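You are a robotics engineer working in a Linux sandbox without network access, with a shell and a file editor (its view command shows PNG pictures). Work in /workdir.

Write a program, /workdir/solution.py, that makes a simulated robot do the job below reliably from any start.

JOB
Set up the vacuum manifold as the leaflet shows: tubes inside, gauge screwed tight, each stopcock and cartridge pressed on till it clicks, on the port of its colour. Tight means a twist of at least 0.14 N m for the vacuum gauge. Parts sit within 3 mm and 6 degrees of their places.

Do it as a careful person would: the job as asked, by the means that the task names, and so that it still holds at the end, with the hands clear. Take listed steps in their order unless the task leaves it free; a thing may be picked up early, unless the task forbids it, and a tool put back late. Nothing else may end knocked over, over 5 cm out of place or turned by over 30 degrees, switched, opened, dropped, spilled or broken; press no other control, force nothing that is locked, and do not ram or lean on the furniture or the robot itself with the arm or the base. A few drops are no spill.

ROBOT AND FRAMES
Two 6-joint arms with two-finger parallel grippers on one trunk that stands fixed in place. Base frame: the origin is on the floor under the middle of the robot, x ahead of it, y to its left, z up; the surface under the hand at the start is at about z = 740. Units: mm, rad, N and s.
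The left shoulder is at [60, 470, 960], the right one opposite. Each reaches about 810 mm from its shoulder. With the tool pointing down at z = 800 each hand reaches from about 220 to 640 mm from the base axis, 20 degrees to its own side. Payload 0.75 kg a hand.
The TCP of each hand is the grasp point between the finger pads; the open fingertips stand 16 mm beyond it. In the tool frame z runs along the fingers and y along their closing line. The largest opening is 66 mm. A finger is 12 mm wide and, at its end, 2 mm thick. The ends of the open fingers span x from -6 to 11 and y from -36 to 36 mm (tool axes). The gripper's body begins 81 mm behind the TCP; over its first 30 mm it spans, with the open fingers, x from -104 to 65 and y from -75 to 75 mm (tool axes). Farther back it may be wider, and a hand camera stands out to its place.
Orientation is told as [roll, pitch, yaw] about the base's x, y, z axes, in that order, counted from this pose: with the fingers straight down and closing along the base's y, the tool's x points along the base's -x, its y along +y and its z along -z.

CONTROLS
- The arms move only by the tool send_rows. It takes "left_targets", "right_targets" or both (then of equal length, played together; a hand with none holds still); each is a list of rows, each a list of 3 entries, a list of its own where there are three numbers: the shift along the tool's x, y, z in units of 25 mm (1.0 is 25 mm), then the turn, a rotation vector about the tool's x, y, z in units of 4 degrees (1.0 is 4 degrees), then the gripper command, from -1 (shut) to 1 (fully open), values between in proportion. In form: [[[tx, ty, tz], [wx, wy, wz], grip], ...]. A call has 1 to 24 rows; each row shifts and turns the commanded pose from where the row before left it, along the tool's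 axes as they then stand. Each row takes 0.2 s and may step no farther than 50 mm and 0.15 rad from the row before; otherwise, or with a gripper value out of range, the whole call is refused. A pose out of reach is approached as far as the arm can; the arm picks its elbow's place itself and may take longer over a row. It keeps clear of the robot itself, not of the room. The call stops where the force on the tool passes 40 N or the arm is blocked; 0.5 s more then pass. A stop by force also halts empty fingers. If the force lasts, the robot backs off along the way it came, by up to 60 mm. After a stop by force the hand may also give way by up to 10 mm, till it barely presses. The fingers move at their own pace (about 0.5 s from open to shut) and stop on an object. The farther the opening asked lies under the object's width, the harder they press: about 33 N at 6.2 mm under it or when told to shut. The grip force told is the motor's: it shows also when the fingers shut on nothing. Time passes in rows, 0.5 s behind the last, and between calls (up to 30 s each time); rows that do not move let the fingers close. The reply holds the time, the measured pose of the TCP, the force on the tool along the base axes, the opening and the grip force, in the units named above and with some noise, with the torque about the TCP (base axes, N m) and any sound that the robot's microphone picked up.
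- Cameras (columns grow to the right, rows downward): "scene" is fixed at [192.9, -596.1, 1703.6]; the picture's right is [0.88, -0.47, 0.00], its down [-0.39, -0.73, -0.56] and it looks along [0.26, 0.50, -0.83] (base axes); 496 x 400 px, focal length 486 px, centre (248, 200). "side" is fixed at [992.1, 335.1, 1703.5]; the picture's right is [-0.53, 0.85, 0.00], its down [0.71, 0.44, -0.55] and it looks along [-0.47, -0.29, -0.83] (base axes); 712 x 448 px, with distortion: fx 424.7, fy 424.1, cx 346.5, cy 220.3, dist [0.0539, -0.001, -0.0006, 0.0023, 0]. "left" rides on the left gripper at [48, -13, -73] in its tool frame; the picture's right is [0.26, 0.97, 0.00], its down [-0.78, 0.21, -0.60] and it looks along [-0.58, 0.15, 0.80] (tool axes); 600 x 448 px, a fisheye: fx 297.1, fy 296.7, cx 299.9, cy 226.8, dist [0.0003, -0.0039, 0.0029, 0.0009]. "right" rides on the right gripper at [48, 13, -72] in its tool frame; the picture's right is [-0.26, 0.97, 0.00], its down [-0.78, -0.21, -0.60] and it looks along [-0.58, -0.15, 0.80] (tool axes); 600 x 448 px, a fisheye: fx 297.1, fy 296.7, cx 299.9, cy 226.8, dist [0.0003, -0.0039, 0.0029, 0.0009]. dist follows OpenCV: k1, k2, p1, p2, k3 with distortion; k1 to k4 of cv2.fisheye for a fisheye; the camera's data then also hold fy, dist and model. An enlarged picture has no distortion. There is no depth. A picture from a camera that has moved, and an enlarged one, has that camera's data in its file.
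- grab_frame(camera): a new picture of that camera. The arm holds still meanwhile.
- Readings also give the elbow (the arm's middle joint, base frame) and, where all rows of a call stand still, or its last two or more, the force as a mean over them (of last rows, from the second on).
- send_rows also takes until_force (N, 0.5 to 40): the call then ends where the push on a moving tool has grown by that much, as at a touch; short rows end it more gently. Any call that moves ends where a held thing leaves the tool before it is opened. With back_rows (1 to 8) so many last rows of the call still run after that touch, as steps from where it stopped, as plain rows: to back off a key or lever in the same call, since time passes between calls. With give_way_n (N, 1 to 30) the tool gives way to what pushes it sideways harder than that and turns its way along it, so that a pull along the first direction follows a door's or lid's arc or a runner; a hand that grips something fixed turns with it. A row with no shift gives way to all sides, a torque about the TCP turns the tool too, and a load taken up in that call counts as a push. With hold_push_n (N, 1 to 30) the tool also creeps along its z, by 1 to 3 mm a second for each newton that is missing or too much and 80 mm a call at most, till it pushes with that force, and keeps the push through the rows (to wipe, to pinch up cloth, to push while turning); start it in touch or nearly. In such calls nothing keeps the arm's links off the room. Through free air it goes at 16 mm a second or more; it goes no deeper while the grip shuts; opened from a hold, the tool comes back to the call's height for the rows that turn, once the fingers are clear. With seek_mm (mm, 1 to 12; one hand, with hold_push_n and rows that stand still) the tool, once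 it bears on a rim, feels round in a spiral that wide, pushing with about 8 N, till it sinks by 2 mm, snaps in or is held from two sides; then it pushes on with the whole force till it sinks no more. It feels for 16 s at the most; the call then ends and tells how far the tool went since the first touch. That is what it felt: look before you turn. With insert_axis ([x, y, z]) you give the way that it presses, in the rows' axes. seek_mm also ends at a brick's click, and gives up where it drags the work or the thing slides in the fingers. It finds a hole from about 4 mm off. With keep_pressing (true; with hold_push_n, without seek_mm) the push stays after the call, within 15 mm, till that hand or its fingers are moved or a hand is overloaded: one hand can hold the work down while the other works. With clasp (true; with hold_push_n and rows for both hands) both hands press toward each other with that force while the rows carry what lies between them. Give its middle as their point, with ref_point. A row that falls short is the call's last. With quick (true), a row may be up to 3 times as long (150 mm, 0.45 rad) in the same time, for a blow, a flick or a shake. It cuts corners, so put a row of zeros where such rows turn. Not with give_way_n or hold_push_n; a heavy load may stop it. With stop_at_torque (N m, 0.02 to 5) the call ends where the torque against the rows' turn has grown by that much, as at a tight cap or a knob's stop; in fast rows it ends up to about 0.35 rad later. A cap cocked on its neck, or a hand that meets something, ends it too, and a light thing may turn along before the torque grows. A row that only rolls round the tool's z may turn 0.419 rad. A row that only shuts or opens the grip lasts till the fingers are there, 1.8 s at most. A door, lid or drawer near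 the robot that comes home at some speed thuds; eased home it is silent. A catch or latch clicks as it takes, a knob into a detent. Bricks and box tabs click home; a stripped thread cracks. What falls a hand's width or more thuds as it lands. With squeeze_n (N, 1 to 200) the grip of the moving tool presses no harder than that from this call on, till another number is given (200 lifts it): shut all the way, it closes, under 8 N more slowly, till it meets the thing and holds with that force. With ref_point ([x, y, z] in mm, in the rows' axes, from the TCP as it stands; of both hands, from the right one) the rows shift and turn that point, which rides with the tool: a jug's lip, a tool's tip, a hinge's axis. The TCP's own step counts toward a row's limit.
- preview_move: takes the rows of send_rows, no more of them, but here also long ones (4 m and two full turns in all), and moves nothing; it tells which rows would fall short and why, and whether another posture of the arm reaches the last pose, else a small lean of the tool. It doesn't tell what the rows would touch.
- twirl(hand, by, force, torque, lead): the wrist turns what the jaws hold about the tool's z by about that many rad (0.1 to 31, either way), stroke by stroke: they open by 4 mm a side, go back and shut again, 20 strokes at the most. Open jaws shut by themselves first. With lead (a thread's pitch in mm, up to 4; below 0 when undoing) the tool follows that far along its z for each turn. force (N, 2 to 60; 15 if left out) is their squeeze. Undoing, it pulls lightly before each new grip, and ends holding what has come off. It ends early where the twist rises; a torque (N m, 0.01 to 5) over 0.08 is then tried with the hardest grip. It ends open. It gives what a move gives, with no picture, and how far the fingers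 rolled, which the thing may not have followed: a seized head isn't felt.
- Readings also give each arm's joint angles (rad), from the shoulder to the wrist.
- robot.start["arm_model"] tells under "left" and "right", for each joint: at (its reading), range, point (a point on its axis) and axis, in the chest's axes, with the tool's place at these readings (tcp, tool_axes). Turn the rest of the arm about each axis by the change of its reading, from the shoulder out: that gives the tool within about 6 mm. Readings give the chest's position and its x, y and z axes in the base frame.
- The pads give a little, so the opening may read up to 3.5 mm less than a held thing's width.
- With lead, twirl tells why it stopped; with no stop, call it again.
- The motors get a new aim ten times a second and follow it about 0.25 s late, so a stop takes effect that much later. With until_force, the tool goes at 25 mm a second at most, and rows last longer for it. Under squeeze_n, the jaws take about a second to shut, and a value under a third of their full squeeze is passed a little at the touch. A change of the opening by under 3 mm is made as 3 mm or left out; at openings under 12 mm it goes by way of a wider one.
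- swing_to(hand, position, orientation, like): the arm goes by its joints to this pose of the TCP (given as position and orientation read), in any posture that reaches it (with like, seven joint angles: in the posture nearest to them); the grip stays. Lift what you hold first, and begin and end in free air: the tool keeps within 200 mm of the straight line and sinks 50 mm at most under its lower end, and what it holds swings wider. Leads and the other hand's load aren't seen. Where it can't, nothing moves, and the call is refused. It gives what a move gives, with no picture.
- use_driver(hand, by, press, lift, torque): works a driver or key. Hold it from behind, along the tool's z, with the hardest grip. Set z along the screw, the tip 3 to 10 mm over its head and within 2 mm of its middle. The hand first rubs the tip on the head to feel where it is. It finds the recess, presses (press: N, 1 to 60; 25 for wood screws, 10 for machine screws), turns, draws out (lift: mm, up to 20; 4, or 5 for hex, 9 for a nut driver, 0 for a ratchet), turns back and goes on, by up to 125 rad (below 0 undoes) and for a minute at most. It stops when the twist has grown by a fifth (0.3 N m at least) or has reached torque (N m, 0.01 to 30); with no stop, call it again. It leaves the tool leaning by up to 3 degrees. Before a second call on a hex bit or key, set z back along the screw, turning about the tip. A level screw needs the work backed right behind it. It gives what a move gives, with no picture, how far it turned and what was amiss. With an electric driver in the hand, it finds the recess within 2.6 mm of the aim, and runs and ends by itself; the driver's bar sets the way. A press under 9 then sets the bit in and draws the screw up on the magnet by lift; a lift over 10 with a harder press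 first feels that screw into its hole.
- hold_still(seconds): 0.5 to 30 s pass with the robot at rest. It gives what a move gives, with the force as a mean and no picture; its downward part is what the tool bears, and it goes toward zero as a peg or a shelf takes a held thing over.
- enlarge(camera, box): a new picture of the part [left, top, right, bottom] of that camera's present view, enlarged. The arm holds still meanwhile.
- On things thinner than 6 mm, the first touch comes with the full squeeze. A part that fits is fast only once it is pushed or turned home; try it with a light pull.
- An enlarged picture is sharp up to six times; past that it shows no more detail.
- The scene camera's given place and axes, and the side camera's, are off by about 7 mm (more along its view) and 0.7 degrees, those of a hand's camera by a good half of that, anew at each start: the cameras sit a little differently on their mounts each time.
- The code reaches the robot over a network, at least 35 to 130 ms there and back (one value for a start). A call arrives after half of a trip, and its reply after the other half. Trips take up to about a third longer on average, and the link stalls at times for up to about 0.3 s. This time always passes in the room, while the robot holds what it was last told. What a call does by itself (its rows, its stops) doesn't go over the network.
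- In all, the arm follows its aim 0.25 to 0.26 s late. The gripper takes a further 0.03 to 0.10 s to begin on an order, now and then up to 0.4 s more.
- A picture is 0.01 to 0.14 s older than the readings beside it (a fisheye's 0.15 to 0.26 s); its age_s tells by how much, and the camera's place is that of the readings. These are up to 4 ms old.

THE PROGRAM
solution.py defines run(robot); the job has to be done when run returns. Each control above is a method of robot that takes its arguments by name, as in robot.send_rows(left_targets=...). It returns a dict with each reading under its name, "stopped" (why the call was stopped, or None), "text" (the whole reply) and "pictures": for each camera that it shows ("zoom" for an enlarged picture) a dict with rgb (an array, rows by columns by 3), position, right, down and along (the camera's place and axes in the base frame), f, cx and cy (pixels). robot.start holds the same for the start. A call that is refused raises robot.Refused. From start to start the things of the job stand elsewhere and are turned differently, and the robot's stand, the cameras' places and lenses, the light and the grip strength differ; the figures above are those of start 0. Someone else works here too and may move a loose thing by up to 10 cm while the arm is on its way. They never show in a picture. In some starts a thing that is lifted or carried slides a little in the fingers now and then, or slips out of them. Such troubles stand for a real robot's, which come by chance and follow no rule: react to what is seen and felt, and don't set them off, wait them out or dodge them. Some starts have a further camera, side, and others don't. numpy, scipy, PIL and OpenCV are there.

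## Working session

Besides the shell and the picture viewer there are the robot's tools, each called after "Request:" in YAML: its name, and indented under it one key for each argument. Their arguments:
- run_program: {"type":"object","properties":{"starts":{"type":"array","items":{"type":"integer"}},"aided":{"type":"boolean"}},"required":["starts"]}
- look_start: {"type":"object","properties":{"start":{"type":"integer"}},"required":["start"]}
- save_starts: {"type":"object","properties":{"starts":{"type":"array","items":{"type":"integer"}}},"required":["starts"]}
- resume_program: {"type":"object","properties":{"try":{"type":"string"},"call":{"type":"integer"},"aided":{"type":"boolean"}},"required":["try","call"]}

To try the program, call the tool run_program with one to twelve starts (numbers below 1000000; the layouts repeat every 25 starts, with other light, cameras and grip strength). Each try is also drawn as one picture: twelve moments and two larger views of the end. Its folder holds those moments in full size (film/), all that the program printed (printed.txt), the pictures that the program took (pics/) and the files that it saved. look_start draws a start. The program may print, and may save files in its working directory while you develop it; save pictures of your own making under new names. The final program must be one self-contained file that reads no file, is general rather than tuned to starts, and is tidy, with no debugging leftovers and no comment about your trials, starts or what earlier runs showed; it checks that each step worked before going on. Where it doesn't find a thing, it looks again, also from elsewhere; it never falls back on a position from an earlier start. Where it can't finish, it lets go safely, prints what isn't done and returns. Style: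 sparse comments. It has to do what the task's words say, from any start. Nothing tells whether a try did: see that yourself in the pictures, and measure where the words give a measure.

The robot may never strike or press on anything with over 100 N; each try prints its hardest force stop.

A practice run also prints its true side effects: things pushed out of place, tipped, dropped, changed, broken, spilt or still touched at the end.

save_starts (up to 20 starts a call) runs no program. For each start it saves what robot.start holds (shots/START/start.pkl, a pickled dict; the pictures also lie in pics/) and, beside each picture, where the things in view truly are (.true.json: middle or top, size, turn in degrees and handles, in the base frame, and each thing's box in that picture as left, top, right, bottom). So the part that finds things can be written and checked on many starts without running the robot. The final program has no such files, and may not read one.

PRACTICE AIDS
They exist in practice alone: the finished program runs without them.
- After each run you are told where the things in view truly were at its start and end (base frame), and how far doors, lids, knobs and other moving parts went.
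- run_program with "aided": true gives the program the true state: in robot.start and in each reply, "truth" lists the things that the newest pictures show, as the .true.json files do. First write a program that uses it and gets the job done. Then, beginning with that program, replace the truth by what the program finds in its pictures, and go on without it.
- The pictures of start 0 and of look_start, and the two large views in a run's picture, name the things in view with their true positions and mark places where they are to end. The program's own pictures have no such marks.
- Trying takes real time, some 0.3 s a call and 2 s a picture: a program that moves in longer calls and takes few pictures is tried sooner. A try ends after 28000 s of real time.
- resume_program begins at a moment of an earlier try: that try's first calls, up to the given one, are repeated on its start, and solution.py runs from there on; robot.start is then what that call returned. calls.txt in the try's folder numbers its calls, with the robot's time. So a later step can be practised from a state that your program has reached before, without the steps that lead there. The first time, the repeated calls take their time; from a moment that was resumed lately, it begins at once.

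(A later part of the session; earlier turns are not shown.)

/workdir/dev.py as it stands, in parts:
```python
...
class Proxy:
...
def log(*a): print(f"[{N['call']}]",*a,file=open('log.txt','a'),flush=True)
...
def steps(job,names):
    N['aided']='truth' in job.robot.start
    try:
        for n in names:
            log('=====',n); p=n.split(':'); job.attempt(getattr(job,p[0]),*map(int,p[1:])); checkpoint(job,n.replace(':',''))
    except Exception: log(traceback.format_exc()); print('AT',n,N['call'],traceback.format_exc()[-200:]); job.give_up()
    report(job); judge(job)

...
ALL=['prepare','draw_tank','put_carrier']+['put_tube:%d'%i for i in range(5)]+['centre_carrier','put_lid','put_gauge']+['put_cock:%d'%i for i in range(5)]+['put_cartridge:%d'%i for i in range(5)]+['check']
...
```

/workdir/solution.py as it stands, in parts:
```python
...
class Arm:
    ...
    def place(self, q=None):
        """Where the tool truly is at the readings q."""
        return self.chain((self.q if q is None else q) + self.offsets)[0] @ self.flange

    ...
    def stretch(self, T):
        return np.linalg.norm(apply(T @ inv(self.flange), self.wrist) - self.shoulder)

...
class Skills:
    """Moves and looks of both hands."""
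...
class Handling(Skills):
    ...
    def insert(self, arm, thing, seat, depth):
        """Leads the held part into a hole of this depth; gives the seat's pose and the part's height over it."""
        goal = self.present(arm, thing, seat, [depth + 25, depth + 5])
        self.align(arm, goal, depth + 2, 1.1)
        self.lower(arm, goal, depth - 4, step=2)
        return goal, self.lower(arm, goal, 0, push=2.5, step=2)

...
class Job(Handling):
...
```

```bash
cd /workdir && cat dev.py && cat src/*arm*.py 2>/dev/null | head -300; ls src
```

```text
"""Development harness: logging, overlays and checkpoints around core.py."""
import json, sys, os, time, pickle, traceback, numpy as np, cv2
import core
from core import *
np.set_printoptions(precision=1,suppress=True,linewidth=200,legacy='1.25')
N={'call':0,'pic':0}
def overlay(view,shape,X,im=None,k=1):
    if im is None: im=cv2.resize(view.rgb[...,::-1].astype(np.uint8),None,fx=k,fy=k,interpolation=cv2.INTER_CUBIC)
    P,uv,n,w,sh=view.edges(shape,X)
    if len(P):
        off,f=view.nearest_edge(uv,n,3,2.0)
        for p,o,g in zip(uv,off,f): cv2.circle(im,tuple((((p+.5)*k-.5)*16).astype(int)),18,(0,255,0) if g and abs(o)<1.1 else (0,0,255),-1,cv2.LINE_AA,4)
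    return im
def save(name,im):
    os.makedirs('ov',exist_ok=True); cv2.imwrite(f"ov/{N['call']:03d}_{name}.jpg",im,[1,90])
class Proxy:
    def __init__(s,robot): s.r=robot; s.start=robot.start; s.Refused=robot.Refused
    def __getattr__(s,k):
        f=getattr(s.r,k)
        def g(**kw):
            N['call']+=1
            r=f(**kw)
            if k in('enlarge','grab_frame') and 'truth' in r: N['truth']=r['truth']; print(json.dumps([N['call'],r['truth']]),file=open('truth.txt','a'))
            extra=[l for l in r['text'].split('\n') if l and not l.startswith(('stops so far','time_s','left_','right_','chest','left joints','right joints')) and k not in('enlarge','grab_frame')]
            if extra or r.get('stopped'): log('  >>',k,r.get('stopped'),'|',' / '.join(extra)[:400])
            return r
        return g
def log(*a): print(f"[{N['call']}]",*a,file=open('log.txt','a'),flush=True)
def wrapm(cls,name,after):
    f=getattr(cls,name)
    def g(s,*a,**k):
        t=time.process_time(); r=f(s,*a,**k); after(s,r,time.process_time()-t,*a,**k); return r
    setattr(cls,name,g)
_init=Fit.__init__
def finit(s,view,shape,X,*a,**k):
    _init(s,view,shape,X,*a,**k); s.view,s.shape,s.X0=view,shape,X; N.setdefault('fits',[]).append(s); N['fits']=N['fits'][-30:]
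Fit.__init__=finit
_refit=core.refit
def refit2(*a,**k):
    f=_refit(*a,**k); N['last']=f; N.setdefault('refits',[]).append(f); N['refits']=N['refits'][-3:]; return f
core.refit=refit2
_bs=core.best_slot
def bs2(view,shape,fit,pitch):
    f=_bs(view,shape,fit,pitch); N['slot']=f
    if f is not fit: log('SLOT switch %.2f -> %.2f'%(fit.score,f.score))
    return f
core.best_slot=bs2
def bestfit(view=None):
    v=view or N['fits'][-1].view; sh=N['fits'][-1].shape
    return max([f for f in N['fits'] if f.view is v and f.shape is sh],key=lambda f:f.score)
def a_lens(s,r,t,arm):
    f=bestfit(); log('lens',arm.side,r,'%.2f'%f.score,arm.lens[:3,3],np.degrees(rotvec(arm.lens[:3,:3])),'%.1fs'%t); save('lens',overlay(f.view,f.shape,f.X))
def a_hunt(s,r,t,arm,view,thing,*a):
    fs=[f for f in N['fits'] if f.view is view and f.shape is N['fits'][-1].shape]
    log('hunt',arm.side,thing.name,None if r is None else ((view.camera@r.X)[:3,3],round(yaw_of(view.camera@r.X),1),'lean %.1f'%lean_of(view.camera@r.X),'%.2f %.2f'%(r.score,r.share)),'all',' '.join('%.2f/%.2f'%(f.score,f.share) for f in fs),'%.1fs'%t)
    log('   best',[(round(f.score,2),round(lean_of(view.camera@f.X)),round((view.camera@f.X)[2,3]),[round(float(saturation(c)),2) for c in s.colours(view,thing,f.X).values()]) for f in sorted(fs,key=lambda f:-f.score*f.share**.5)[:1]])
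    f=r or bestfit(view); save('hunt_'+thing.name.replace(' ','_'),overlay(view,f.shape,f.X))
def a_measure(s,r,t,arm,thing,*a,**k):
    f=N['last'] if thing.fallen else N['slot']; d=untwist(inv(N['pred'])@f.X)
    log('measure',arm.side,thing.name,'FAIL' if r is None else (r[:3,3],round(yaw_of(r),1),'lean %.1f'%lean_of(r)),'sc %.2f sh %.2f n %d'%(f.score,f.share,f.count),'d',d[:3],np.degrees(d[3:]),'%.1fs'%t)
    save(thing.name.replace(' ','_'),overlay(f.view,f.shape,f.X)); dump(thing.name,f,thing.parts)
_m=Skills.measure
def m2(s,arm,thing,*a,**k):
    N['pred']=inv(arm.place()@arm.lens)@thing.pose; return _m(s,arm,thing,*a,**k)
Skills.measure=m2
wrapm(Skills,'calibrate_lens',a_lens); wrapm(Skills,'hunt',a_hunt); wrapm(Skills,'measure',a_measure)
def a_move(name):
    def f(s,r,t,arm,goal,*a,**k):
        h=arm.place(); log(name,arm.side,goal[:3,3],'miss',h[:3,3]-goal[:3,3],'%.1f deg'%np.degrees(apart(h,goal)[1]),'gap',arm.gap,'str %.0f'%arm.stretch(goal),'q5 %.2f'%arm.q[4],'bias',arm.bias*1000)
    return f
for n in ('travel','slide'): wrapm(Skills,n,a_move(n))
def report(job):
    for arm in job.arms: log('calib',arm.side,np.degrees(arm.offsets),arm.flange[:3,3],np.degrees(rotvec(arm.flange[:3,:3])))
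    for t in job.room.things: log('thing',t.name,t.spot)
def checkpoint(job,name):
    rb=job.robot; job.robot=None
    for a in job.arms: a.robot=None
    keep={k:job.__dict__.pop(k) for k in ('view','fit') if k in job.__dict__}
    pickle.dump((N['call'],job),open(f'ck_{name}.pkl','wb'))
    job.robot=rb; job.__dict__.update(keep); log('checkpoint',name)
def restore(robot,f):
    N['call'],job=pickle.load(open(f,'rb')); job.robot=Proxy(robot)
    kinds={k.name:k for k in (TUBE,STOPCOCK,CARTRIDGE,GAUGE)}
    for t,b in zip(job.room.things,Room(job.arms).things):
        t.__dict__.setdefault('hues',{}); t.body=b.body; t.parts,t.slots=[{k:(kinds[v[0].name],v[1]) for k,v in p.items()} for p in (t.parts,t.slots)]
    return job
def a_inspect(s,r,t,arm,*a,**k):
    f=N['last']; H=arm.held.pose if r else arm.lens@f.X; d=untwist(inv(N['held'])@H); p=apply(H,arm.held.point)
    log('inspect',arm.held.name,r,'sc %.2f sh %.2f n %d'%(f.score,f.share,f.count),'pinch',p,'tip d',H[:3,3]-N['held'][:3,3],'rot',np.degrees(N['held'][:3,:3]@d[3:]),'lean %.1f'%lean_of(arm.place()@H),'gap',arm.gap,'%.1fs'%t)
    save('held_'+arm.held.name.replace(' ','_'),overlay(f.view,f.shape,f.X)); dump('held_'+arm.held.name,f,{})
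_i=Handling.inspect
def i2(s,arm,*a,**k):
    N['held']=arm.held.pose.copy(); return _i(s,arm,*a,**k)
Handling.inspect=i2
wrapm(Handling,'inspect',a_inspect)
def frc(arm): return np.array(arm.reply.get(arm.side+'_mean force') or arm.reply[arm.side+'_contact_force'])
def a_lower(s,r,t,arm,goal,height,push=0,**k):
    d=untwist(inv(goal)@arm.place()@arm.held.pose); log('lower to',round(height,1),'push',push,'got',d[:3],np.degrees(d[3:]),'F',frc(arm),'gap',arm.gap)
wrapm(Handling,'lower',a_lower)
wrapm(Skills,'jaws',lambda s,r,t,*a,**k:log('jaws',[(x.side,o,x.gap,x.reply[x.side+'_grasp_force'],x.place()[:3,3]) for x,o in a]))
wrapm(Job,'tank_place',lambda s,r,t:log('tank_place',r[:3,3],yaw_of(r),'%.1fs'%t))
wrapm(Job,'take',lambda s,r,t,*a:log('took',a[1],'%.1fs'%t))
_lt=core.lever_turn
def lt2(*a):
    r=_lt(*a); log('lever',r); return r
core.lever_turn=lt2
_rg=Job.regain
def rg2(s):
    log('RETRY',repr(sys.exc_info()[1])); checkpoint(s,'retry%d'%N['call'])
    names=[a.held.name for a in s.arms if a.held]; _rg(s)
    if N.get('aided'): log('TRUTH',[(k[:18],v['centre'],v['tilt'],v['yaw']) for k,v in truth(s.robot).items() if any(n in k for n in names+['tank'])])
Job.regain=rg2
wrapm(Job,'read_colours',lambda s,r,t,*a:log('colours',np.degrees(np.angle(r)),np.abs(r)*100))
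def steps(job,names):
    N['aided']='truth' in job.robot.start
    try:
        for n in names:
            log('=====',n); p=n.split(':'); job.attempt(getattr(job,p[0]),*map(int,p[1:])); checkpoint(job,n.replace(':',''))
    except Exception: log(traceback.format_exc()); print('AT',n,N['call'],traceback.format_exc()[-200:]); job.give_up()
    report(job); judge(job)

_l=Arm.learn
def l2(s):
    print(s.side,s.load,*s.q,*s.sense,*(s.angles(s.aim)-s.lead(s.q,0*s.sense)+s.bias),file=open('learn.txt','a')); _l(s)
Arm.learn=l2
def a_watch(s,r,t):
    arm=s.left; f=N['refits'][-2]
    log('watch held sc %.2f n %d'%(f.score,f.count),'FAIL' if r is None else (untwist(inv(r)@arm.place()@arm.held.pose)*[1,1,1,57,57,57],'vs tank',untwist(inv(s.room.tank.pose)@r)*[1,1,1,57,57,57]))
    im=overlay(f.view,s.room.tank.shape(),N['last'].X); f.view.blockers=f.view.blockers[:1]; save('watch',overlay(f.view,f.shape,f.X,im))
wrapm(Job,'watch',a_watch)

_s=Skills.send
def s2(s,rows,**k):
    _s(s,rows,**k)
    for a in rows:
        aim=a.aim; g=a.felt_aim()
        print(N['call'],a.side,a.load,a.push,*a.q,*(g[:3,3]-aim[:3,3]),*rotvec(g[:3,:3]@aim[:3,:3].T),*(a.angles(g)-a.angles(aim)),*a.sense,file=open('drift.txt','a'))
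Skills.send=s2

def a_roll(s,r,t,goal,*a,**k):
    arm=s.right; T=inv(goal)@arm.place()@arm.held.pose; log('roll',T[:3,3],'q6 %.2f'%arm.q[5],'F',frc(arm),'Tz',s.twist_felt(),'gap',arm.gap)
wrapm(Job,'roll',a_roll)
wrapm(Job,'match',lambda s,r,t,*a:log('match',r,np.degrees(np.angle(s.port_hues)),np.degrees(np.angle([a[0].hues[k] for k in r]))))

def dump(name,f,parts):
    if not N.get('dump'): return
    v=f.view; os.makedirs('pk',exist_ok=True)
    pic=dict(rgb=v.rgb.astype(np.uint8),f=v.focal[0],fy=v.focal[1],cx=v.centre[0]+.5,cy=v.centre[1]+.5,dist=v.dist,model='fisheye' if v.dist is not None else '')
    pickle.dump((pic,v.camera,v.blockers[:1],f.X,{k:p[1] for k,p in parts.items()}),open(f"pk/{N['call']:03d}_{name.replace(' ','_')}.pkl",'wb'))
wrapm(Job,'press',lambda s,r,t,goal,*a:log('press',r,'h %.1f'%s.height_over(s.right,goal),frc(s.right)))
ALL=['prepare','draw_tank','put_carrier']+['put_tube:%d'%i for i in range(5)]+['centre_carrier','put_lid','put_gauge']+['put_cock:%d'%i for i in range(5)]+['put_cartridge:%d'%i for i in range(5)]+['check']

wrapm(Job,'dip_in',lambda s,r,t,rim,dip:log('dip_in',r,untwist(inv(rim)@s.left.place()@s.left.held.pose)*[1,1,1,57,57,57]))
def truth(robot):
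    out={}
    for c in ('scene','side','right','left'):
        try: t=robot.grab_frame(camera=c).get('truth',[])
        except Exception: continue
        for x in t: out[x['name']+(str(x['centre']) if x['name']=='collection tube' else '')]=x
    return out
def judge(job):
    t=truth(job.robot)
    if 'manifold tank' not in t: return
    k=t['manifold tank']; yaw=k['yaw'] if abs(wrap(k['yaw']+90))<90 else k['yaw']+180
    T=inv(shift(*k['centre'][:2],740)@spin(yaw)); bad=[]; worst=[0,0]
    want={'tube carrier':(0,0,54),'manifold lid':(0,0,115.5),'vacuum gauge':(100,-15,151)}
    for c,p in zip(('red','yellow','green','blue','purple'),PORTS):
        want[c+' stopcock']=(p[0]+2,p[1],147.5); want[c+' cartridge']=(*p,193.5)
    tubes=sorted([n for n in t if n.startswith('collection')],key=lambda n:apply(T,t[n]['centre'])[0])
    for n,p in zip(tubes,PORTS): want[n]=(*p,54.5)
    if len(tubes)<5: bad.append('%d tubes seen'%len(tubes))
    yaws=[]
    for n,p in want.items():
        if n not in t: bad.append(n+' unseen'); continue
        d=apply(T,t[n]['centre'])-p; a=max(t[n]['tilt'],abs(wrap(t[n]['yaw']-yaw)) if 'stopcock' in n or n in('tube carrier','manifold lid') else 0)
        if 'stopcock' in n: yaws.append(wrap(t[n]['yaw']-yaw))
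        log('judge',n,d,a)
        worst=[max(worst[0],np.linalg.norm(d)),max(worst[1],a)]
        if np.linalg.norm(d)>3.5 or a>5: bad.append(n[:18])
    print('JUDGE','OK' if not bad else ('BAD',len(bad),bad[:5]),'worst %.1f mm %d deg'%tuple(worst),'yaws',yaws,'calls',N['call'])

# ---- practice drops: opens the fingers on purpose to exercise the recovery
DROPS={}
_s3=Skills.send
def s3(s,rows,**k):
    for a in rows:
        plan=DROPS.get(a.held.name) if a.held and a.grip==0 and a.held.thing.carried and not a.held.fast and not (a.held.thing.fallen and not N.get('again')) else None
        if plan:
            if plan[0]<len(rows[a]) and len(rows)==1:
                n=max(plan.pop(0),1); r=rows[a][:n]; g=2*min(a.gap+8,66)/66-1
                for i in range(0,n,22): s.call('send_rows',**{a.side+'_targets':r[i:i+22]+([[[0,0,0],[0,0,0],g]]*2 if i+22>=n else [])})
                s.call('send_rows',**{a.side+'_targets':[[[0,0,0],[0,0,0],g]]*3+[[[0,0,0],[0,0,0],-1]]*(4 if a.gap<0 else 0)})
                a.aim=a.felt_aim(); a.held.last=a.place()@a.held.pose; a.held.lost=True; a.grip=min(a.gap,66)
                log('DROP',a.held.name,a.held.last[:3,3]); raise Lost('test drop')
            plan[0]-=len(rows[a])
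    _s3(s,rows,**k)
Skills.send=s3
def pinfo(thing,T): return '%s lean %.0f yaw %.0f'%((T@thing.middle)[:3,3],lean_of(T),yaw_of(T))
_ff=Skills.fit_fallen
def ff2(s,view,thing,groups,sigma):
    t=time.process_time(); r=_ff(s,view,thing,groups,sigma); t=time.process_time()-t
    n=sum(map(len,groups)); N['last']=r[0] if r else N['fits'][-1]
    log('fit_fallen',thing.name,n,pinfo(thing,view.camera@r[0].X) if r else None,' '.join('%.2f/%d/%.1f/%.0f'%(f.score,f.count,f.share,lean_of(view.camera@f.X)) for f in r[:3]),'%.1fs'%t)
    if r: save('fallen%d'%n,overlay(view,thing.body,r[0].X))
    os.makedirs('pk',exist_ok=True); pickle.dump((view,thing,[np.array(p,np.float32) for p in groups]),open(f"pk/{N['call']:03d}_fallen.pkl",'wb'))
    return r
Skills.fit_fallen=ff2
def a_stands(s,r,t,rack,key):
    f=N['last']; log('stands_in',key,r,'%.2f/%d/%.1f'%(f.score,f.count,f.share),untwist(inv(f.X0)@f.X)*[1,1,1,57,57,57]); save('slot',overlay(f.view,f.shape,f.X))
wrapm(Handling,'stands_in',a_stands)
wrapm(Handling,'righting',lambda s,r,t,part,*a:log('righting','tool lean %.0f -> %.0f'%(180-lean_of(part.pose@r[0]),180-lean_of(r[1]@r[0])),pinfo(part,r[1]),r[2],'%.1fs'%t))
# ---------------------------------------------------------------- arms

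JOINTS = [0, 1, 3, 4, 5, 6]
AXES = np.eye(3)[[2, 1, 1, 0, 1, 0]]  # with the arm stretched out along x
STIFFNESS = np.array([90, 122, 230, 43, 80, 20.0])  # N m / rad
FRICTION = np.array([3.2, 1.1, 6.2, 2.3, 4.2, 2.6]) / 1000  # rad
SHOULDER_FRICTION = 39.5e-6  # rad more for each mm of reach
SAG = 6.0  # N at the wrist that the motors leave to the joints' springs
OPEN = 66.0
PINCH = 12.0  # the fingers bear on a thing this far beyond the TCP


class Stopped(Failed):
    """The robot cut a move short."""


class Lost(Failed):
    """A thing has left the fingers."""


class Arm:
    """Kinematics, calibration and command of one arm; q holds the joint angles of the pose that is read."""

    def __init__(self, robot, side):
        self.robot, self.side = robot, side
        start = robot.start
        model = start['arm_model'][side]
        points = np.vstack([np.array(model['point'])[[1, 3, 5]], model['tcp']]) + start['chest position']
        self.shoulder, self.links = points[0], np.linalg.norm(np.diff(points, axis=0), axis=1)
        self.pivots = self.shoulder + np.outer(np.r_[0, np.cumsum(self.links)][[0, 0, 1, 2, 2, 2]], [1, 0, 0])
        self.rest = tool(0, 90, self.shoulder + [self.links.sum(), 0, 0])
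        self.wrist = np.array([0, 0, -self.links[2]])
        zero = self.angles(pose(np.array(model['tool_axes']).T, points[3])) - np.array(model['at'])[JOINTS]
        self.limits = np.array(model['range'])[JOINTS] + (zero * AXES[:, 1])[:, None]
        self.offsets, self.flange, self.bias = np.zeros(6), np.eye(4), np.zeros(6)
        self.grip, self.load, self.push, self.held, self.sense = OPEN, 0.0, 0.0, None, np.zeros(6)
        self.take(start)
        self.aim = self.felt_aim()
        picture = start['pictures'][side]
        axes = Rotation.from_matrix(np.c_[picture['right'], picture['down'], picture['along']]).as_matrix()
        self.lens = inv(self.reading) @ pose(axes, picture['position'])
        self.fisheye = View(picture)

    def chain(self, q):
        T, axes, pivots = np.eye(4), [], []
        for axis, pivot, angle in zip(AXES, self.pivots, q):
            axes.append(T[:3, :3] @ axis)
            pivots.append(apply(T, pivot))
            R = rot(axis * angle)
            T = T @ pose(R, pivot - R @ pivot)
        return T @ self.rest, np.array(axes), np.array(pivots)

    def angles(self, T):
        """Joint angles of the ideal arm at the pose T, elbow up; the arm stretches out where T is too far."""
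        reach = apply(T, self.wrist) - self.shoulder
        a, b, d = *self.links[:2], np.linalg.norm(reach)
        rise = np.arcsin(reach[2] / d)
        bend = np.arccos(np.clip([(a * a + d * d - b * b) / (2 * a * d), (b * b + d * d - a * a) / (2 * b * d)], -1, 1))
        waist = np.arctan2(reach[1], reach[0])
        shoulder, pitch = -rise - bend[0], -rise + bend[1]
        R = rot([0, -pitch, 0]) @ rot([0, 0, -waist]) @ T[:3, :3] @ self.rest[:3, :3].T
        return np.array([waist, shoulder, pitch - shoulder, np.arctan2(R[1, 0], -R[2, 0]),
                         np.arccos(np.clip(R[0, 0], -1, 1)), np.arctan2(R[0, 1], R[0, 2])])

    def place(self, q=None):
        """Where the tool truly is at the readings q."""
        return self.chain((self.q if q is None else q) + self.offsets)[0] @ self.flange

    def solve(self, T):
        return self.angles(T @ inv(self.flange)) - self.offsets

    def stretch(self, T):
        return np.linalg.norm(apply(T @ inv(self.flange), self.wrist) - self.shoulder)

    def ease(self, T):
        """Positive where T is reached clear of full stretch, of the joints' ends and of the wrist's singularity."""
        q = self.solve(T)
        room = np.minimum(q - self.limits[:, 0], self.limits[:, 1] - q).min() - 0.1
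        return min((595 - self.stretch(T)) / 30, (q[4] - 0.25) / 0.3, room / 0.2, (1.7 - abs(q[3])) / 0.5)

    def bearing(self, point):
        return np.degrees(np.arctan2(point[1] - self.shoulder[1], point[0] - self.shoulder[0]))

    def take(self, reply):
        self.reply = reply
        turn = Rotation.from_euler('xyz', reply[self.side + '_orientation']).as_matrix()
        self.reading = pose(turn @ DOWN, reply[self.side + '_position'])
        self.q = self.angles(self.reading)
        self.gap = reply[self.side + '_finger_gap']

    def give(self, q, force, point=None):
        """How far the joints' springs give under a force at a point (the wrist, if none is named)."""
        _, axes, pivots = self.chain(q)
        levers = (pivots[4] if point is None else point) - pivots
        return np.cross(axes, levers) @ force / 1000 / STIFFNESS

    def felt_aim(self):
        """The commanded pose, worked out from the motors' load."""
        force = self.reply.get(self.side + '_mean force') or self.reply[self.side + '_contact_force']
        torque = self.chain(self.q)[1] @ self.reply[self.side + '_wrist_torque'] / STIFFNESS
        return self.chain(self.q + self.give(self.q, SAG * UP - force) - torque)[0]

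    def lead(self, q, sense, push=0.0):
        """The command that holds the joints at q while they slide in this sense and the fingers push downward."""
        pinch, wrist = apply(self.chain(q)[0], [(0, 0, PINCH), self.wrist])
        friction = FRICTION + np.eye(6)[1] * SHOULDER_FRICTION * np.hypot(*(wrist - self.shoulder)[:2])
        return q + self.give(q, SAG * UP) + self.give(q, (self.load - push) * UP, pinch) + friction * sense + self.bias

    def rows_to(self, command):
        goal, start = self.chain(command)[0], self.aim
        far, angle = apart(start, goal)
        count = int(max(far / 45, angle / 0.14)) + 1
        rows = []
        for i in range(count):
            T = between(start, goal, (i + 1) / count)
            step = untwist(inv(self.aim) @ T)
            rows.append([list(step[:3] / 25), list(np.degrees(step[3:]) / 4), 2 * self.grip / OPEN - 1])
            self.aim = T
        return rows

    def still(self, count):
        return [[[0, 0, 0], [0, 0, 0], 2 * self.grip / OPEN - 1]] * count

    def rows_along(self, path, push=0.0):
        """Rows that lead the joints through the path, with their friction taken up beforehand."""
        steps = np.diff([self.q, *path], axis=0)
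        senses = np.clip(steps * min(len(path), 4) / 0.002, -1, 1)
        rows = self.rows_to(self.lead(self.q, 0.7 * senses[0], self.push))
        for q, sense, force in zip(path, senses, np.broadcast_to(push, len(path))):
            rows += self.rows_to(self.lead(q, sense, force))
            self.push = force
        self.sense = np.where(np.abs(path[-1] - self.q) > 0.008, np.trunc(senses[-1]), 0)
        return rows

    def learn(self):
        """Corrects the command's drift, and the model of the joints' lag, by where a free move came to rest."""
        if not self.load:
            self.aim = between(self.aim, self.felt_aim(), 0.25)
        miss = self.angles(self.aim) - self.lead(self.q, self.sense)
        self.bias += 0.25 * np.clip(miss, -0.012, 0.012) * np.abs(self.sense)

    def line(self, poses, step):
        """Joint angles along straight lines of the tool from pose to pose."""
        path = []
        for start, goal in zip(poses, poses[1:]):
            far, angle = apart(start, goal)
            count = int(max(far, angle * 250) / step) + 1
            path += [self.solve(between(start, goal, (i + 1) / count)) for i in range(count)]
        return path

    def outline(self, gap=None):
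        """Points on the hand and on what it holds, in the tool's frame."""
        points = hand_points(self.gap if gap is None else gap, self.lens[:3, 3])
        if self.held:
            points = np.vstack([points, apply(self.held.pose, self.held.corners)])
        return points


a_geometry.py
b_shapes.py
c_vision.py
d_arm.py
e_room.py
f_skills.py
g_handling.py
h_job.py
```

```bash
cd /workdir && cat src/f_skills.py
```

```text
# ---------------------------------------------------------------- moving and looking

LOOKS = [(0, 0, 260), (-40, 0, 340), (60, 0, 340), (0, 90, 320), (0, -90, 320), (-40, 50, 240), (-40, -50, 240)]
SWEEP = np.array(list(itertools.product((280, 430, 580), range(-600, 601, 150))))


class Skills:
    """Moves and looks of both hands."""

    def __init__(self, robot):
        self.robot = robot
        self.left, self.right = self.arms = [Arm(robot, 'left'), Arm(robot, 'right')]
        self.room = Room(self.arms)
        self.heard = ''

    def call(self, control, **arguments):
        try:
            reply = getattr(self.robot, control)(**arguments)
        except self.robot.Refused as refusal:
            raise Failed(f'{control} was refused: {refusal}') from None
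        for arm in self.arms:
            arm.take(reply)
        self.heard += reply['text']
        return reply

    def send(self, rows, **options):
        """Plays the rows of one hand or of both together."""
        count = max(map(len, rows.values()))
        rows = {arm: mine + arm.still(count - len(mine)) for arm, mine in rows.items()}
        for first in range(0, count, 24):
            try:
                reply = self.call('send_rows', **{arm.side + '_targets': mine[first:first + 24]
                                                  for arm, mine in rows.items()}, **options)
                for arm in filter(lambda arm: arm.held, self.arms):
                    leaving = arm in rows and 'left the tool' in (reply['stopped'] or '')
                    if leaving or arm.gap >= 4:
                        arm.held.last = arm.place() @ arm.held.pose
                    if leaving or arm.gap < 4:
                        arm.held.lost = True
                        raise Lost(f'the {arm.held.name} has slipped out of the fingers')
                if reply['stopped']:
                    raise Stopped(reply['stopped'])
            except Failed:
                for arm in rows:
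                    arm.aim = arm.felt_aim()
                raise

    def follow(self, arm, path, push=0.0, free=True):
        self.send({arm: arm.rows_along(path, push) + arm.still(1)})
        if free:
            arm.learn()

    def slide(self, arm, goal, step=8.0, push=0.0, free=True):
        self.follow(arm, arm.line([arm.place(), goal], step), push, free)

    def settle(self, arm, goal, point=(0, 0, PINCH), tolerance=0.8, tries=6):
        """Corrects the pose till a point that rides with the tool is at its goal."""
        for _ in range(tries):
            here = arm.place()
            miss = apply(goal, point) - apply(here, point)
            if np.hypot(*miss[:2]) < tolerance and abs(miss[2]) < 2.5 and apart(here, goal)[1] < 0.015:
                return
            self.slide(arm, goal)

    def jaws(self, *openings, squeeze_n=200):
        """Sets the opening of each (arm, mm) with the joints' friction unloaded."""
        rows = {}
        for arm, opening in openings:
            rows[arm] = arm.rows_to(arm.lead(arm.q, 0.0))
            arm.grip, arm.push = opening, 0.0
            rows[arm] += arm.still(5 if squeeze_n == 200 else 8)
        self.send(rows, squeeze_n=squeeze_n)

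    def travel(self, arm, goal, opening=None):
        """Goes to a pose by way of a height at which the hand and its load clear everything."""
        if arm.stretch(goal) > 600:
            raise Failed(f'the {arm.side} hand cannot reach {goal[:3, 3].round()}')
        clearance, points = self.room.obstacles(), arm.outline(max(arm.gap, opening or 0))
        start = arm.place()
        enough = min(15, clearance(apply(start, points)) - 1, clearance(apply(goal, points)) - 1)
        best = -np.inf, None
        for rise in (0, 20, 45, 80, 130):
            top = max(start[2, 3], goal[2, 3]) + rise
            over, above = (self.raised(arm, T, top if rise else T[2, 3]) for T in (start, goal))
            a, b = arm.solve(over), arm.solve(above)
            count = int(max(apart(over, above)[0] / 22, np.abs(b - a).max() / 0.08)) + 2
            shares = np.linspace(0, 1, count + 1)[1:]
            path = [a + (b - a) * s for s in (shares + (1 - np.cos(np.pi * shares)) / 2) / 2]
            if rise:
                path = arm.line([start, over], 15) + path + arm.line([above, goal], 12)
            least = clearance(np.vstack([apply(arm.place(q), points) for q in path]))
            best = max(best, (least, path), key=lambda option: option[0])
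            if least >= enough:
                break
        if best[0] < min(enough, 3):
            raise Failed(f'the {arm.side} hand has no clear way to {goal[:3, 3].round()}')
        if opening is not None:
            arm.grip = opening
        self.follow(arm, best[1])

    @staticmethod
    def raised(arm, T, height):
        """The pose T at this height, drawn in toward the shoulder as far as needed to reach it."""
        high = shift(z=height - T[2, 3]) @ T
        inward = unit((arm.shoulder - apply(high, arm.wrist)) * [1, 1, 0])
        for _ in range(40):
            if arm.stretch(high) <= max(590, arm.stretch(T)) + 0.01:
                break
            high = shift(*4 * inward) @ high
        return high

    @staticmethod
    def home(arm):
        return tool(0, 0, arm.shoulder * [1, 0.9, 1] + [270, 0, 30])

    def park(self, arm):
        self.travel(arm, self.home(arm))

    def picture(self, arm, points=None):
        """A view of the hand's camera, enlarged round some points (in the camera's frame) if any are given."""
        if points is None:
            picture = self.robot.grab_frame(camera=arm.side)['pictures'][arm.side]
        else:
            size = arm.fisheye.size
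            pixels = arm.fisheye.project(points).clip(0, size)
            low, high = pixels.min(0), pixels.max(0)
            side = np.clip((high - low).max() + 30, 120, size[1])
            corner = np.clip((low + high - side) / 2, 0, size - side)
            box = [int(corner[0]), int(corner[1]), int(corner[0] + side), int(corner[1] + side)]
            picture = self.robot.enlarge(camera=arm.side, box=box)['pictures']['zoom']
        view = View(picture, arm.place() @ arm.lens)
        view.blockers.append((hand_solids(arm.gap), inv(arm.lens), 0.8))
        return view

    def calibrate_lens(self, arm):
        """Finds where the camera sits on the hand from the outline of the open fingers."""
        shape, X = finger_edges(arm.gap), inv(arm.lens)
        view = self.picture(arm, apply(X, shape.points))
        view.blockers = []
        guesses = [X @ shift(*step) for step in itertools.product(np.arange(-9, 10, 2.0), repeat=3)]
        fits = [Fit(view, shape, guess, (8, 0.005), floor=8) for guess in best_guesses(view, shape, X, guesses, 4)]
        fit = max(fits, key=lambda fit: fit.score)
        if fit.score > 0.8:
            arm.flange = arm.flange @ arm.lens @ fit.X
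            arm.lens = inv(fit.X)
        return fit.score > 0.8

    def look_pose(self, arm, point, distance, tilts=(0, 12, 24, 36)):
        """A pose from which the point is seen past the fingertips."""
        sight = arm.lens[:3, 3] + distance * unit(np.array([-0.33, -0.006 * arm.lens[1, 3], 0.94]))
        headings = (0, 20, -20, 45, -45, 80, -80) if tilts[0] == 0 else arm.bearing(point) + np.array([-15, 0, 15])
        poses = [tool(heading, tilt, point) @ shift(*-sight) for tilt in tilts for heading in headings]
        return next((T for T in poses if arm.ease(T) > 0.4), max(poses, key=arm.ease))

    def add_blockers(self, arm, view, target):
        blockers = [(thing.shape(), inv(view.camera) @ thing.pose, 1.0)
                    for thing in self.room.standing() if thing is not target]
        if arm.held:
            blockers.append((arm.held.cover, inv(arm.lens) @ arm.held.pose, 1.0))
        view.blockers = view.blockers[:1] + blockers

    @staticmethod
    def paints(view, X, rack):
        """Colours of the parts in a rack, by their keys."""
        eye, colours = inv(X)[:3, 3], {}
        for key, (kind, position) in rack.parts.items():
            if kind is not GAUGE:
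                z, radius, _ = kind.bands[0]
                toward = np.degrees(np.arctan2(eye[1] - position[1], eye[0] - position[0]))
                points = np.array([apply(shift(*position) @ spin(toward + a), [radius, 0, z + dz])
                                   for a in (-45, -20, 0, 20, 45) for dz in (-1.5, 0, 1.5)])
                points = points[~rack.shape(key).hides(points, eye, 0.3)]
                colours[key] = view.colour(apply(X, points)) if len(points) > 4 else None
        return colours

    def colours(self, view, thing, X):
        """The colours in sight of the lid's ports or of the parts in a rack."""
        colours = {} if thing is self.room.carrier else self.paints(view, X, thing)
        if thing is self.room.lid and not thing.parts:
            rings = [Shape().ring(PORT_TOP, 6.5, x, y).points for x, y in PORTS]
            colours = {i: view.colour(apply(X, ring)) for i, ring in enumerate(rings)}
        return {key: colour for key, colour in colours.items() if colour is not None}

    @staticmethod
    def plausible(view, thing, fit, least):
        T = view.camera @ fit.X
        return fit.score > least and fit.count >= 60 and lean_of(T) < 8 and abs(T[2, 3] - thing.height) < 22

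    def hunt(self, arm, view, thing, centre, radius, yaws):
        """Searches a view for the thing near a point; gives the fit, or None."""
        self.add_blockers(arm, view, thing)
        shape = thing.shape()
        fits = [Fit(view, shape, inv(view.camera) @ T, (15, 0.06))
                for T in search(view, shape, thing.height, centre, radius, yaws)]
        for fit in sorted(fits, key=lambda fit: -fit.score * fit.share ** 0.5):
            if fit.share > 0.55 and self.plausible(view, thing, fit, 0.6):
                fit = best_slot(view, shape, fit, thing.pitch)
                vivid = [saturation(colour) > 0.3 for colour in self.colours(view, thing, fit.X).values()]
                painted = not vivid or (np.mean(vivid) >= 0.5) == (thing is not self.room.tubes)
                if fit.score > 0.68 and painted and self.room.vacant(thing, view.camera @ fit.X):
                    return fit
        return None

    def survey(self, arm, things, points):
        """Looks at one point after the other till all the things are found."""
        for point, least in zip(points, np.linspace(0.8, 0.7, len(points))):
            missing = [thing for thing in things if thing.spot is None]
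            if not missing:
                return
            self.travel(arm, self.look_pose(arm, [*point, TABLE], 340))
            view = self.picture(arm)
            for thing in missing:
                yaws = np.arange(-90 - thing.turns / 2, -90 + thing.turns / 2, 3.0)
                fit = self.hunt(arm, view, thing, point, 160, yaws)
                if fit:
                    thing.put(view.camera @ fit.X)
                    self.room.record(arm, thing, fit)
                    view.camera = arm.place() @ arm.lens
            for thing in missing:
                if thing.spot is not None and self.look_at(arm, thing, *LOOKS[0], least) is None:
                    self.room.forget(thing)

    def measure(self, arm, thing, view=None, blockers=(), pitch=0, least=0.66):
        """The thing's pose as the hand sees it from where it is, or None if it is not near its place."""
        if thing.fallen:
            return self.close_up(arm, thing, thing.pose, 0.25, nearly(thing.pose, (-0.1, 0, 0.1)))
        shape = thing.shape()
        if view is None:
            view = self.picture(arm, apply(inv(arm.place() @ arm.lens) @ thing.pose, shape.points))
        self.add_blockers(arm, view, thing)
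        view.blockers += blockers
        moves = [range(-15, 16, 3), range(-15, 16, 3), [0], [0], [0], (-0.05, 0, 0.05)]
        fit = best_slot(view, shape, refit(view, shape, inv(view.camera) @ thing.pose, (5, 0.025), moves), pitch)
        if not self.plausible(view, thing, fit, least):
            return None
        self.room.record(arm, thing, fit)
        seen = arm.place() @ arm.lens @ fit.X
        far, angle = apart(seen, thing.pose)
        if far > 4 or angle > 0.03:
            self.room.sightings.pop()
            self.room.put(thing, seen)
            self.room.record(arm, thing, fit)
        for key, colour in self.colours(view, thing, fit.X).items():
            thing.hues[key] = thing.hues.get(key, 0) + saturation(colour) ** 2 * np.exp(1j * hue(colour))
        return arm.place() @ arm.lens @ fit.X

    def fit_fallen(self, view, thing, groups, plane):
        """Fits of a fallen thing near the likeliest poses of each group, the best first."""
        fits = [Fit(view, thing.body, inv(view.camera) @ T, (9, 0.17), frame=thing.middle)
                for poses in groups for T in scan(view, thing.body, poses, plane)]
        fits = [fit for fit in fits if self.room.possible(thing, view.camera[:3, 3], view.camera @ fit.X)]
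        merits = [(fit.score - 0.45) * fit.total * thing.credit(view, fit.X) * (fit.share > 0.25) for fit in fits]
        return [fits[i] for i in np.argsort(merits)[::-1] if merits[i] > 0]

    def close_up(self, arm, thing, T, least, *turns):
        """Tries a fallen thing in each set of turns at several depths near the pose T; gives its pose, or None."""
        middle = (T @ thing.middle)[:3, 3]
        view = self.picture(arm, apply(inv(arm.place() @ arm.lens), 2 * apply(T, thing.body.points) - middle))
        self.add_blockers(arm, view, thing)
        places = [middle + share * (middle - view.camera[:3, 3]) for share in np.linspace(-0.09, 0.09, 7)]
        groups = [[shift(*place) @ R @ inv(thing.middle) for R in some] for place in places for some in turns]
        fits = self.fit_fallen(view, thing, groups, view.camera)
        if not fits or fits[0].score < 0.65 or fits[0].count < 40 or fits[0].share < least:
            return None
        thing.put(view.camera @ fits[0].X)
        return thing.pose

    def find_fallen(self, arm, thing):
        """Searches round the place of the fall, and looks closely at the likeliest finds; gives the thing's pose."""
        tiles = np.array(list(itertools.product(range(-150, 151, 50), repeat=2)))
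        fall = (thing.pose @ thing.middle)[:2, 3]
        for centre in [fall, *SWEEP[np.argsort(np.linalg.norm(SWEEP - fall, axis=1))]]:
            look = self.look_pose(arm, [*centre, TABLE + 50], 270)
            if arm.ease(look) < 0:
                continue
            self.travel(arm, look, OPEN)
            view, places = self.picture(arm), []
            groups = [self.room.lying(thing, place) for place in centre + tiles]
            for fit in self.fit_fallen(view, thing, groups, np.eye(4)):
                T = view.camera @ fit.X
                place = (T @ thing.middle)[:2, 3]
                if len(places) < 3 and all(np.linalg.norm(place - other) > 25 for other in places):
                    places.append(place)
                    turns = thing.rests(), nearly(T, np.linspace(-0.3, 0.3, 5))
                    if self.close_up(arm, thing, T, 0.6, *turns) is not None:
                        return thing.pose
        raise Failed(f'the {thing.name} is not found after its fall')

    def look_at(self, arm, thing, dx, dy, distance, least=0.66):
        """Looks at the whole thing from above and searches for it if it has been moved; gives its pose, or None."""
        centre, middle = thing.spot[:2], thing.height + 0.6 * thing.body.points[:, 2].max()
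        self.travel(arm, self.look_pose(arm, [centre[0] + dx, centre[1] + dy, middle], distance),
                    None if arm.held else OPEN)
        seen = self.measure(arm, thing, pitch=thing.pitch, least=least)
        if seen is not None:
            return seen
        view = self.picture(arm)
        fit = self.hunt(arm, view, thing, centre, 150, thing.spot[3] + np.arange(-60, 61, 3.0))
        if not fit:
            return None
        before = thing.pose
        self.room.put(thing, view.camera @ fit.X)
        seen = self.measure(arm, thing, least=least)
        if seen is None:
            self.room.put(thing, before)
        return seen

    def locate(self, arm, thing, enough=lambda: True):
        """Looks at the thing from one side after the other till it is seen well enough."""
        if thing.fallen:
            return self.find_fallen(arm, thing)
        for look in LOOKS:
            seen = self.look_at(arm, thing, *look)
            if seen is not None and enough():
                return seen
        raise Failed(f'the {thing.name} is not seen well')
```

```bash
cd /workdir && cp solution.py tmp/final_043.py && cat > tmp/tanksol.py <<'EOF'
import sys; sys.path.insert(0,'/workdir')
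from dev import *
import dev
_c=Skills.call
def c2(s,name,**k):
    r=_c(s,name,**k)
    if name=='send_rows' and 'left_targets' in k and 'right_targets' in k:
        q=s.left.reply
        log('  two',len(k['left_targets']),q.get('stopped'),[(np.array(q[x+'_position']),np.array(q[x+'_contact_force']),q[x+'_finger_gap']) for x in('left','right')],'q5',round(s.left.q[4],2),round(s.right.q[4],2),'q4',round(s.left.q[3],2),round(s.right.q[3],2),'str %.0f %.0f'%(s.left.stretch(s.left.place()),s.right.stretch(s.right.place())))
    return r
Skills.call=c2
def run(robot):
    steps(Job(Proxy(robot)),ALL[:2])
EOF
cp tmp/tanksol.py solution.py
```

```text
(no output)
```

Request:
run_program:
  starts: [17]
  aided: true

```text
start 17: the program ran to its end; ended at 146 s after 68 calls; force stops 0; side effects: none; picture: runs/044_start17/film.png
truly, at the start (base frame, mm): manifold tank middle [464.0, 48.0, 793.0], turned -64.0 degrees; tube carrier middle [460.0, 379.0, 786.0], turned -74.0 degrees; manifold lid middle [626.0, 366.0, 763.0], turned -87.0 degrees; collection tube middle [656.0, -113.0, 787.0], turned -89.0 degrees; collection tube middle [657.0, -153.0, 787.0], turned -89.0 degrees; collection tube middle [658.0, -193.0, 787.0], turned -89.0 degrees; collection tube middle [658.0, -232.0, 787.0], turned -89.0 degrees; collection tube middle [659.0, -272.0, 787.0], turned -89.0 degrees; red stopcock middle [351.0, -227.0, 764.0], turned -67.0 degrees; red cartridge middle [579.0, -302.0, 782.0], turned -77.0 degrees; yellow stopcock middle [382.0, -301.0, 764.0], turned -67.0 degrees; yellow cartridge middle [551.0, -185.0, 782.0], turned -77.0 degrees; green stopcock middle [320.0, -153.0, 764.0], turned -67.0 degrees; green cartridge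 middle [588.0, -341.0, 782.0], turned -77.0 degrees; blue stopcock middle [336.0, -190.0, 764.0], turned -67.0 degrees; blue cartridge middle [570.0, -263.0, 782.0], turned -77.0 degrees
truly, at the end (base frame, mm): manifold tank middle [352.0, 25.0, 793.0], turned -60.0 degrees; tube carrier middle [460.0, 379.0, 786.0], turned -74.0 degrees; manifold lid middle [626.0, 366.0, 763.0], turned -87.0 degrees; collection tube middle [656.0, -113.0, 787.0], turned -89.0 degrees; collection tube middle [657.0, -153.0, 787.0], turned -89.0 degrees; collection tube middle [658.0, -193.0, 787.0], turned -89.0 degrees; collection tube middle [658.0, -232.0, 787.0], turned -89.0 degrees; collection tube middle [659.0, -272.0, 787.0], turned -89.0 degrees; red stopcock middle [351.0, -227.0, 764.0], turned -67.0 degrees; red cartridge middle [579.0, -302.0, 782.0], turned -77.0 degrees; yellow stopcock middle [382.0, -301.0, 764.0], turned -67.0 degrees; yellow cartridge middle [551.0, -185.0, 782.0], turned -77.0 degrees; green stopcock middle [320.0, -153.0, 764.0], turned -67.0 degrees; green cartridge middle [588.0, -341.0, 782.0], turned -77.0 degrees; blue stopcock middle [336.0, -190.0, 764.0], turned -67.0 degrees; blue cartridge middle [570.0, -263.0, 782.0], turned -77.0 degrees
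JUDGE ('BAD', 18, ['tube carrier', 'manifold lid', 'vacuum gauge unseen', 'red stopcock', 'red cartridge']) worst 521.5 mm 27 deg yaws [-7.0, -7.0, -7.0, -7.0] calls 68
```

```bash
cd /workdir && grep -E "two|tank_place|jaws" runs/044_start17/log.txt | cut -c1-330; cat > solution.py <<'EOF'
def run(robot):
    print(robot.start['text'][:1500])
    r=robot.hold_still(seconds=1)
    print(r['text'][:900])
    for c in ('scene','left','right'): robot.grab_frame(camera=c)
EOF
```

```text
[3]   two 6 None [(array([330.4, 421.3, 983. ]), array([ 0.2,  0.8, -2.8]), 66.0), (array([ 329.9, -422.3,  982.6]), array([ 3.1,  0.7, -0.3]), 66.0)] q5 1.31 1.32 q4 0.0 -0.0 str 357 358
[3] jaws [('left', 66.0, 66.0, 0.0, array([330.4, 421.3, 983. ])), ('right', 66.0, 66.0, 0.0, array([ 329.9, -422.3,  982.6]))]
[41] tank_place [360.  30. 740.] -59.99999999999999 0.9s
[56]   two 6 None [(array([409.7, 166.3, 834.8]), array([ 3.7, -3.1,  0.6]), 7.7), (array([519.8, -68.7, 837. ]), array([2. , 2.9, 0. ]), 7.7)] q5 1.02 0.65 q4 0.08 -0.3 str 468 521
[56] jaws [('left', 0.0, 7.7, 33.2, array([413.5, 164.5, 836.5])), ('right', 0.0, 7.7, 32.7, array([522.9, -62. , 840.3]))]
[57]   two 24 None [(array([309.7, 143.9, 836.6]), array([  9.9, -13.7, -12.5]), 7.7), (array([433.6, -85.7, 837.4]), array([ 14.3,  14.6, -15.4]), 7.7)] q5 0.96 0.5 q4 0.09 -0.42 str 423 451
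[58]   two 9 None [(array([291.6, 140.1, 834.8]), array([ 2.3, -5.8,  1.5]), 7.7), (array([417.8, -88.8, 837.5]), array([-0.3,  0.7,  0.1]), 7.9)] q5 0.94 0.47 q4 0.09 -0.46 str 414 436
[59]   two 6 None [(array([292.3, 140.1, 834.9]), array([ 0.3, -1. , -1.1]), 33.8), (array([416.8, -88.5, 837.6]), array([-4.5, -5.5, -2.5]), 33.8)] q5 0.94 0.47 q4 0.1 -0.44 str 414 436
[59] jaws [('left', 34, 33.8, 0.1, array([295.1, 136.8, 836.5])), ('right', 34, 33.8, 0.0, array([419.4, -81.2, 840.5]))]
[64] tank_place [360.  30. 740.] -59.99999999999999 0.9s
```

Request:
resume_program:
  try: "043_start17"
  call: 70
  aided: true

```text
start 17: the program ran to its end; ended at 156 s after 4 calls; force stops 0; side effects: sp tank is still touched; picture: runs/045_start17/film.png
truly, at the start (base frame, mm): manifold tank middle [464.0, 48.0, 793.0], turned -64.0 degrees; tube carrier middle [460.0, 379.0, 786.0], turned -74.0 degrees; manifold lid middle [626.0, 366.0, 763.0], turned -87.0 degrees; collection tube middle [656.0, -113.0, 787.0], turned -89.0 degrees; collection tube middle [657.0, -153.0, 787.0], turned -89.0 degrees; collection tube middle [658.0, -193.0, 787.0], turned -89.0 degrees; collection tube middle [658.0, -232.0, 787.0], turned -89.0 degrees; collection tube middle [659.0, -272.0, 787.0], turned -89.0 degrees; red stopcock middle [351.0, -227.0, 764.0], turned -67.0 degrees; red cartridge middle [579.0, -302.0, 782.0], turned -77.0 degrees; yellow stopcock middle [382.0, -301.0, 764.0], turned -67.0 degrees; yellow cartridge middle [551.0, -185.0, 782.0], turned -77.0 degrees; green stopcock middle [320.0, -153.0, 764.0], turned -67.0 degrees; green cartridge middle [588.0, -341.0, 782.0], turned -77.0 degrees; blue stopcock middle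 [336.0, -190.0, 764.0], turned -67.0 degrees; blue cartridge middle [570.0, -263.0, 782.0], turned -77.0 degrees
truly, at the end (base frame, mm): manifold tank middle [537.0, 57.0, 793.0], turned -63.0 degrees; tube carrier middle [460.0, 379.0, 786.0], turned -74.0 degrees; manifold lid middle [626.0, 366.0, 763.0], turned -87.0 degrees; collection tube middle [656.0, -113.0, 787.0], turned -89.0 degrees; collection tube middle [657.0, -153.0, 787.0], turned -89.0 degrees; collection tube middle [658.0, -193.0, 787.0], turned -89.0 degrees; collection tube middle [658.0, -232.0, 787.0], turned -89.0 degrees; collection tube middle [659.0, -272.0, 787.0], turned -89.0 degrees; red stopcock middle [351.0, -227.0, 764.0], turned -67.0 degrees; red cartridge middle [579.0, -302.0, 782.0], turned -77.0 degrees; yellow stopcock middle [382.0, -301.0, 764.0], turned -67.0 degrees; yellow cartridge middle [551.0, -185.0, 782.0], turned -77.0 degrees; green stopcock middle [320.0, -153.0, 764.0], turned -67.0 degrees; green cartridge middle [588.0, -341.0, 782.0], turned -77.0 degrees; blue stopcock middle [336.0, -190.0, 764.0], turned -67.0 degrees; blue cartridge middle [570.0, -263.0, 782.0], turned -77.0 degrees
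time_s: 154.3
left_position: [475.0, 174.3, 833.0]
left_orientation: [0.014, -0.787, 0.501]
left_contact_force: [2.4, -2.5, 0.7]
left_mean force: [2.84, -3.62, 0.04]
left_wrist_torque: [0.05, -0.18, 0.11]
left_finger_gap: 7.7
left_grasp_force: 32.9
left_joint angles: [0.897, 0.667, 0.0, 1.567, -0.96, 1.025, 1.979]
left_elbow: [205.0, 288.0, 1159.1]
right_position: [592.3, -58.7, 834.9]
right_orientation: [-0.046, -0.59, 0.522]
right_contact_force: [8.1, 6.8, 0.5]
right_mean force: [9.03, 7.76, 0.6]
right_wrist_torque: [-0.4, 0.5, -0.25]
right_finger_gap: 7.7
right_grasp_force: 33.0
right_joint angles: [0.7, 0.941, 0.0, 0.927, -0.22, 0.712, 0.318]
right_elbow: [272.1, -291.0, 1089.1]
left joints allow a turn about the tool's z of: [4.887, -1.047]
right joints allow a turn about the tool's z of: [2.618, -3.316]
chest position: [0.2, 0.0, 959.9]
chest axes: [[1.0, 0.0, -0.0001], [0.0, 1.0, 0.0], [0.0001, 0.0, 1.0]]
time_s: 155.8
left_position: [474.9, 174.3, 833.0]
left_orientation: [0.014, -0.787, 0.501]
left_contact_force: [2.6, -2.8, 0.0]
left_mean force: [2.69, -3.36, 0.0]
left_wrist_torque: [0.07, -0.19, 0.08]
left_finger_gap: 7.7
left_grasp_force: 33.2
left_joint angles: [0.897, 0.667, 0.0, 1.567, -0.96, 1.025, 1.979]
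left_elbow: [204.9, 289.1, 1159.0]
right_position: [592.3, -58.7, 834.9]
right_orientation: [-0.046, -0.59, 0.522]
right_contact_force: [8.4, 6.3, -0.4]
right_mean force: [8.33, 7.16, 0.42]
right_wrist_torque: [-0.41, 0.47, -0.25]
right_finger_gap: 7.7
right_grasp_force: 33.4
right_joint angles: [0.7, 0.941, 0.0, 0.927, -0.222, 0.712, 0.318]
right_elbow: [272.1, -291.0, 1089.1]
chest position: [0.2, 0.0, 959.9]
chest axes: [[1.0, 0.0, -0.0001], [0.0, 1.0, 0.0], [0.0001, 0.0, 1.0]]
```

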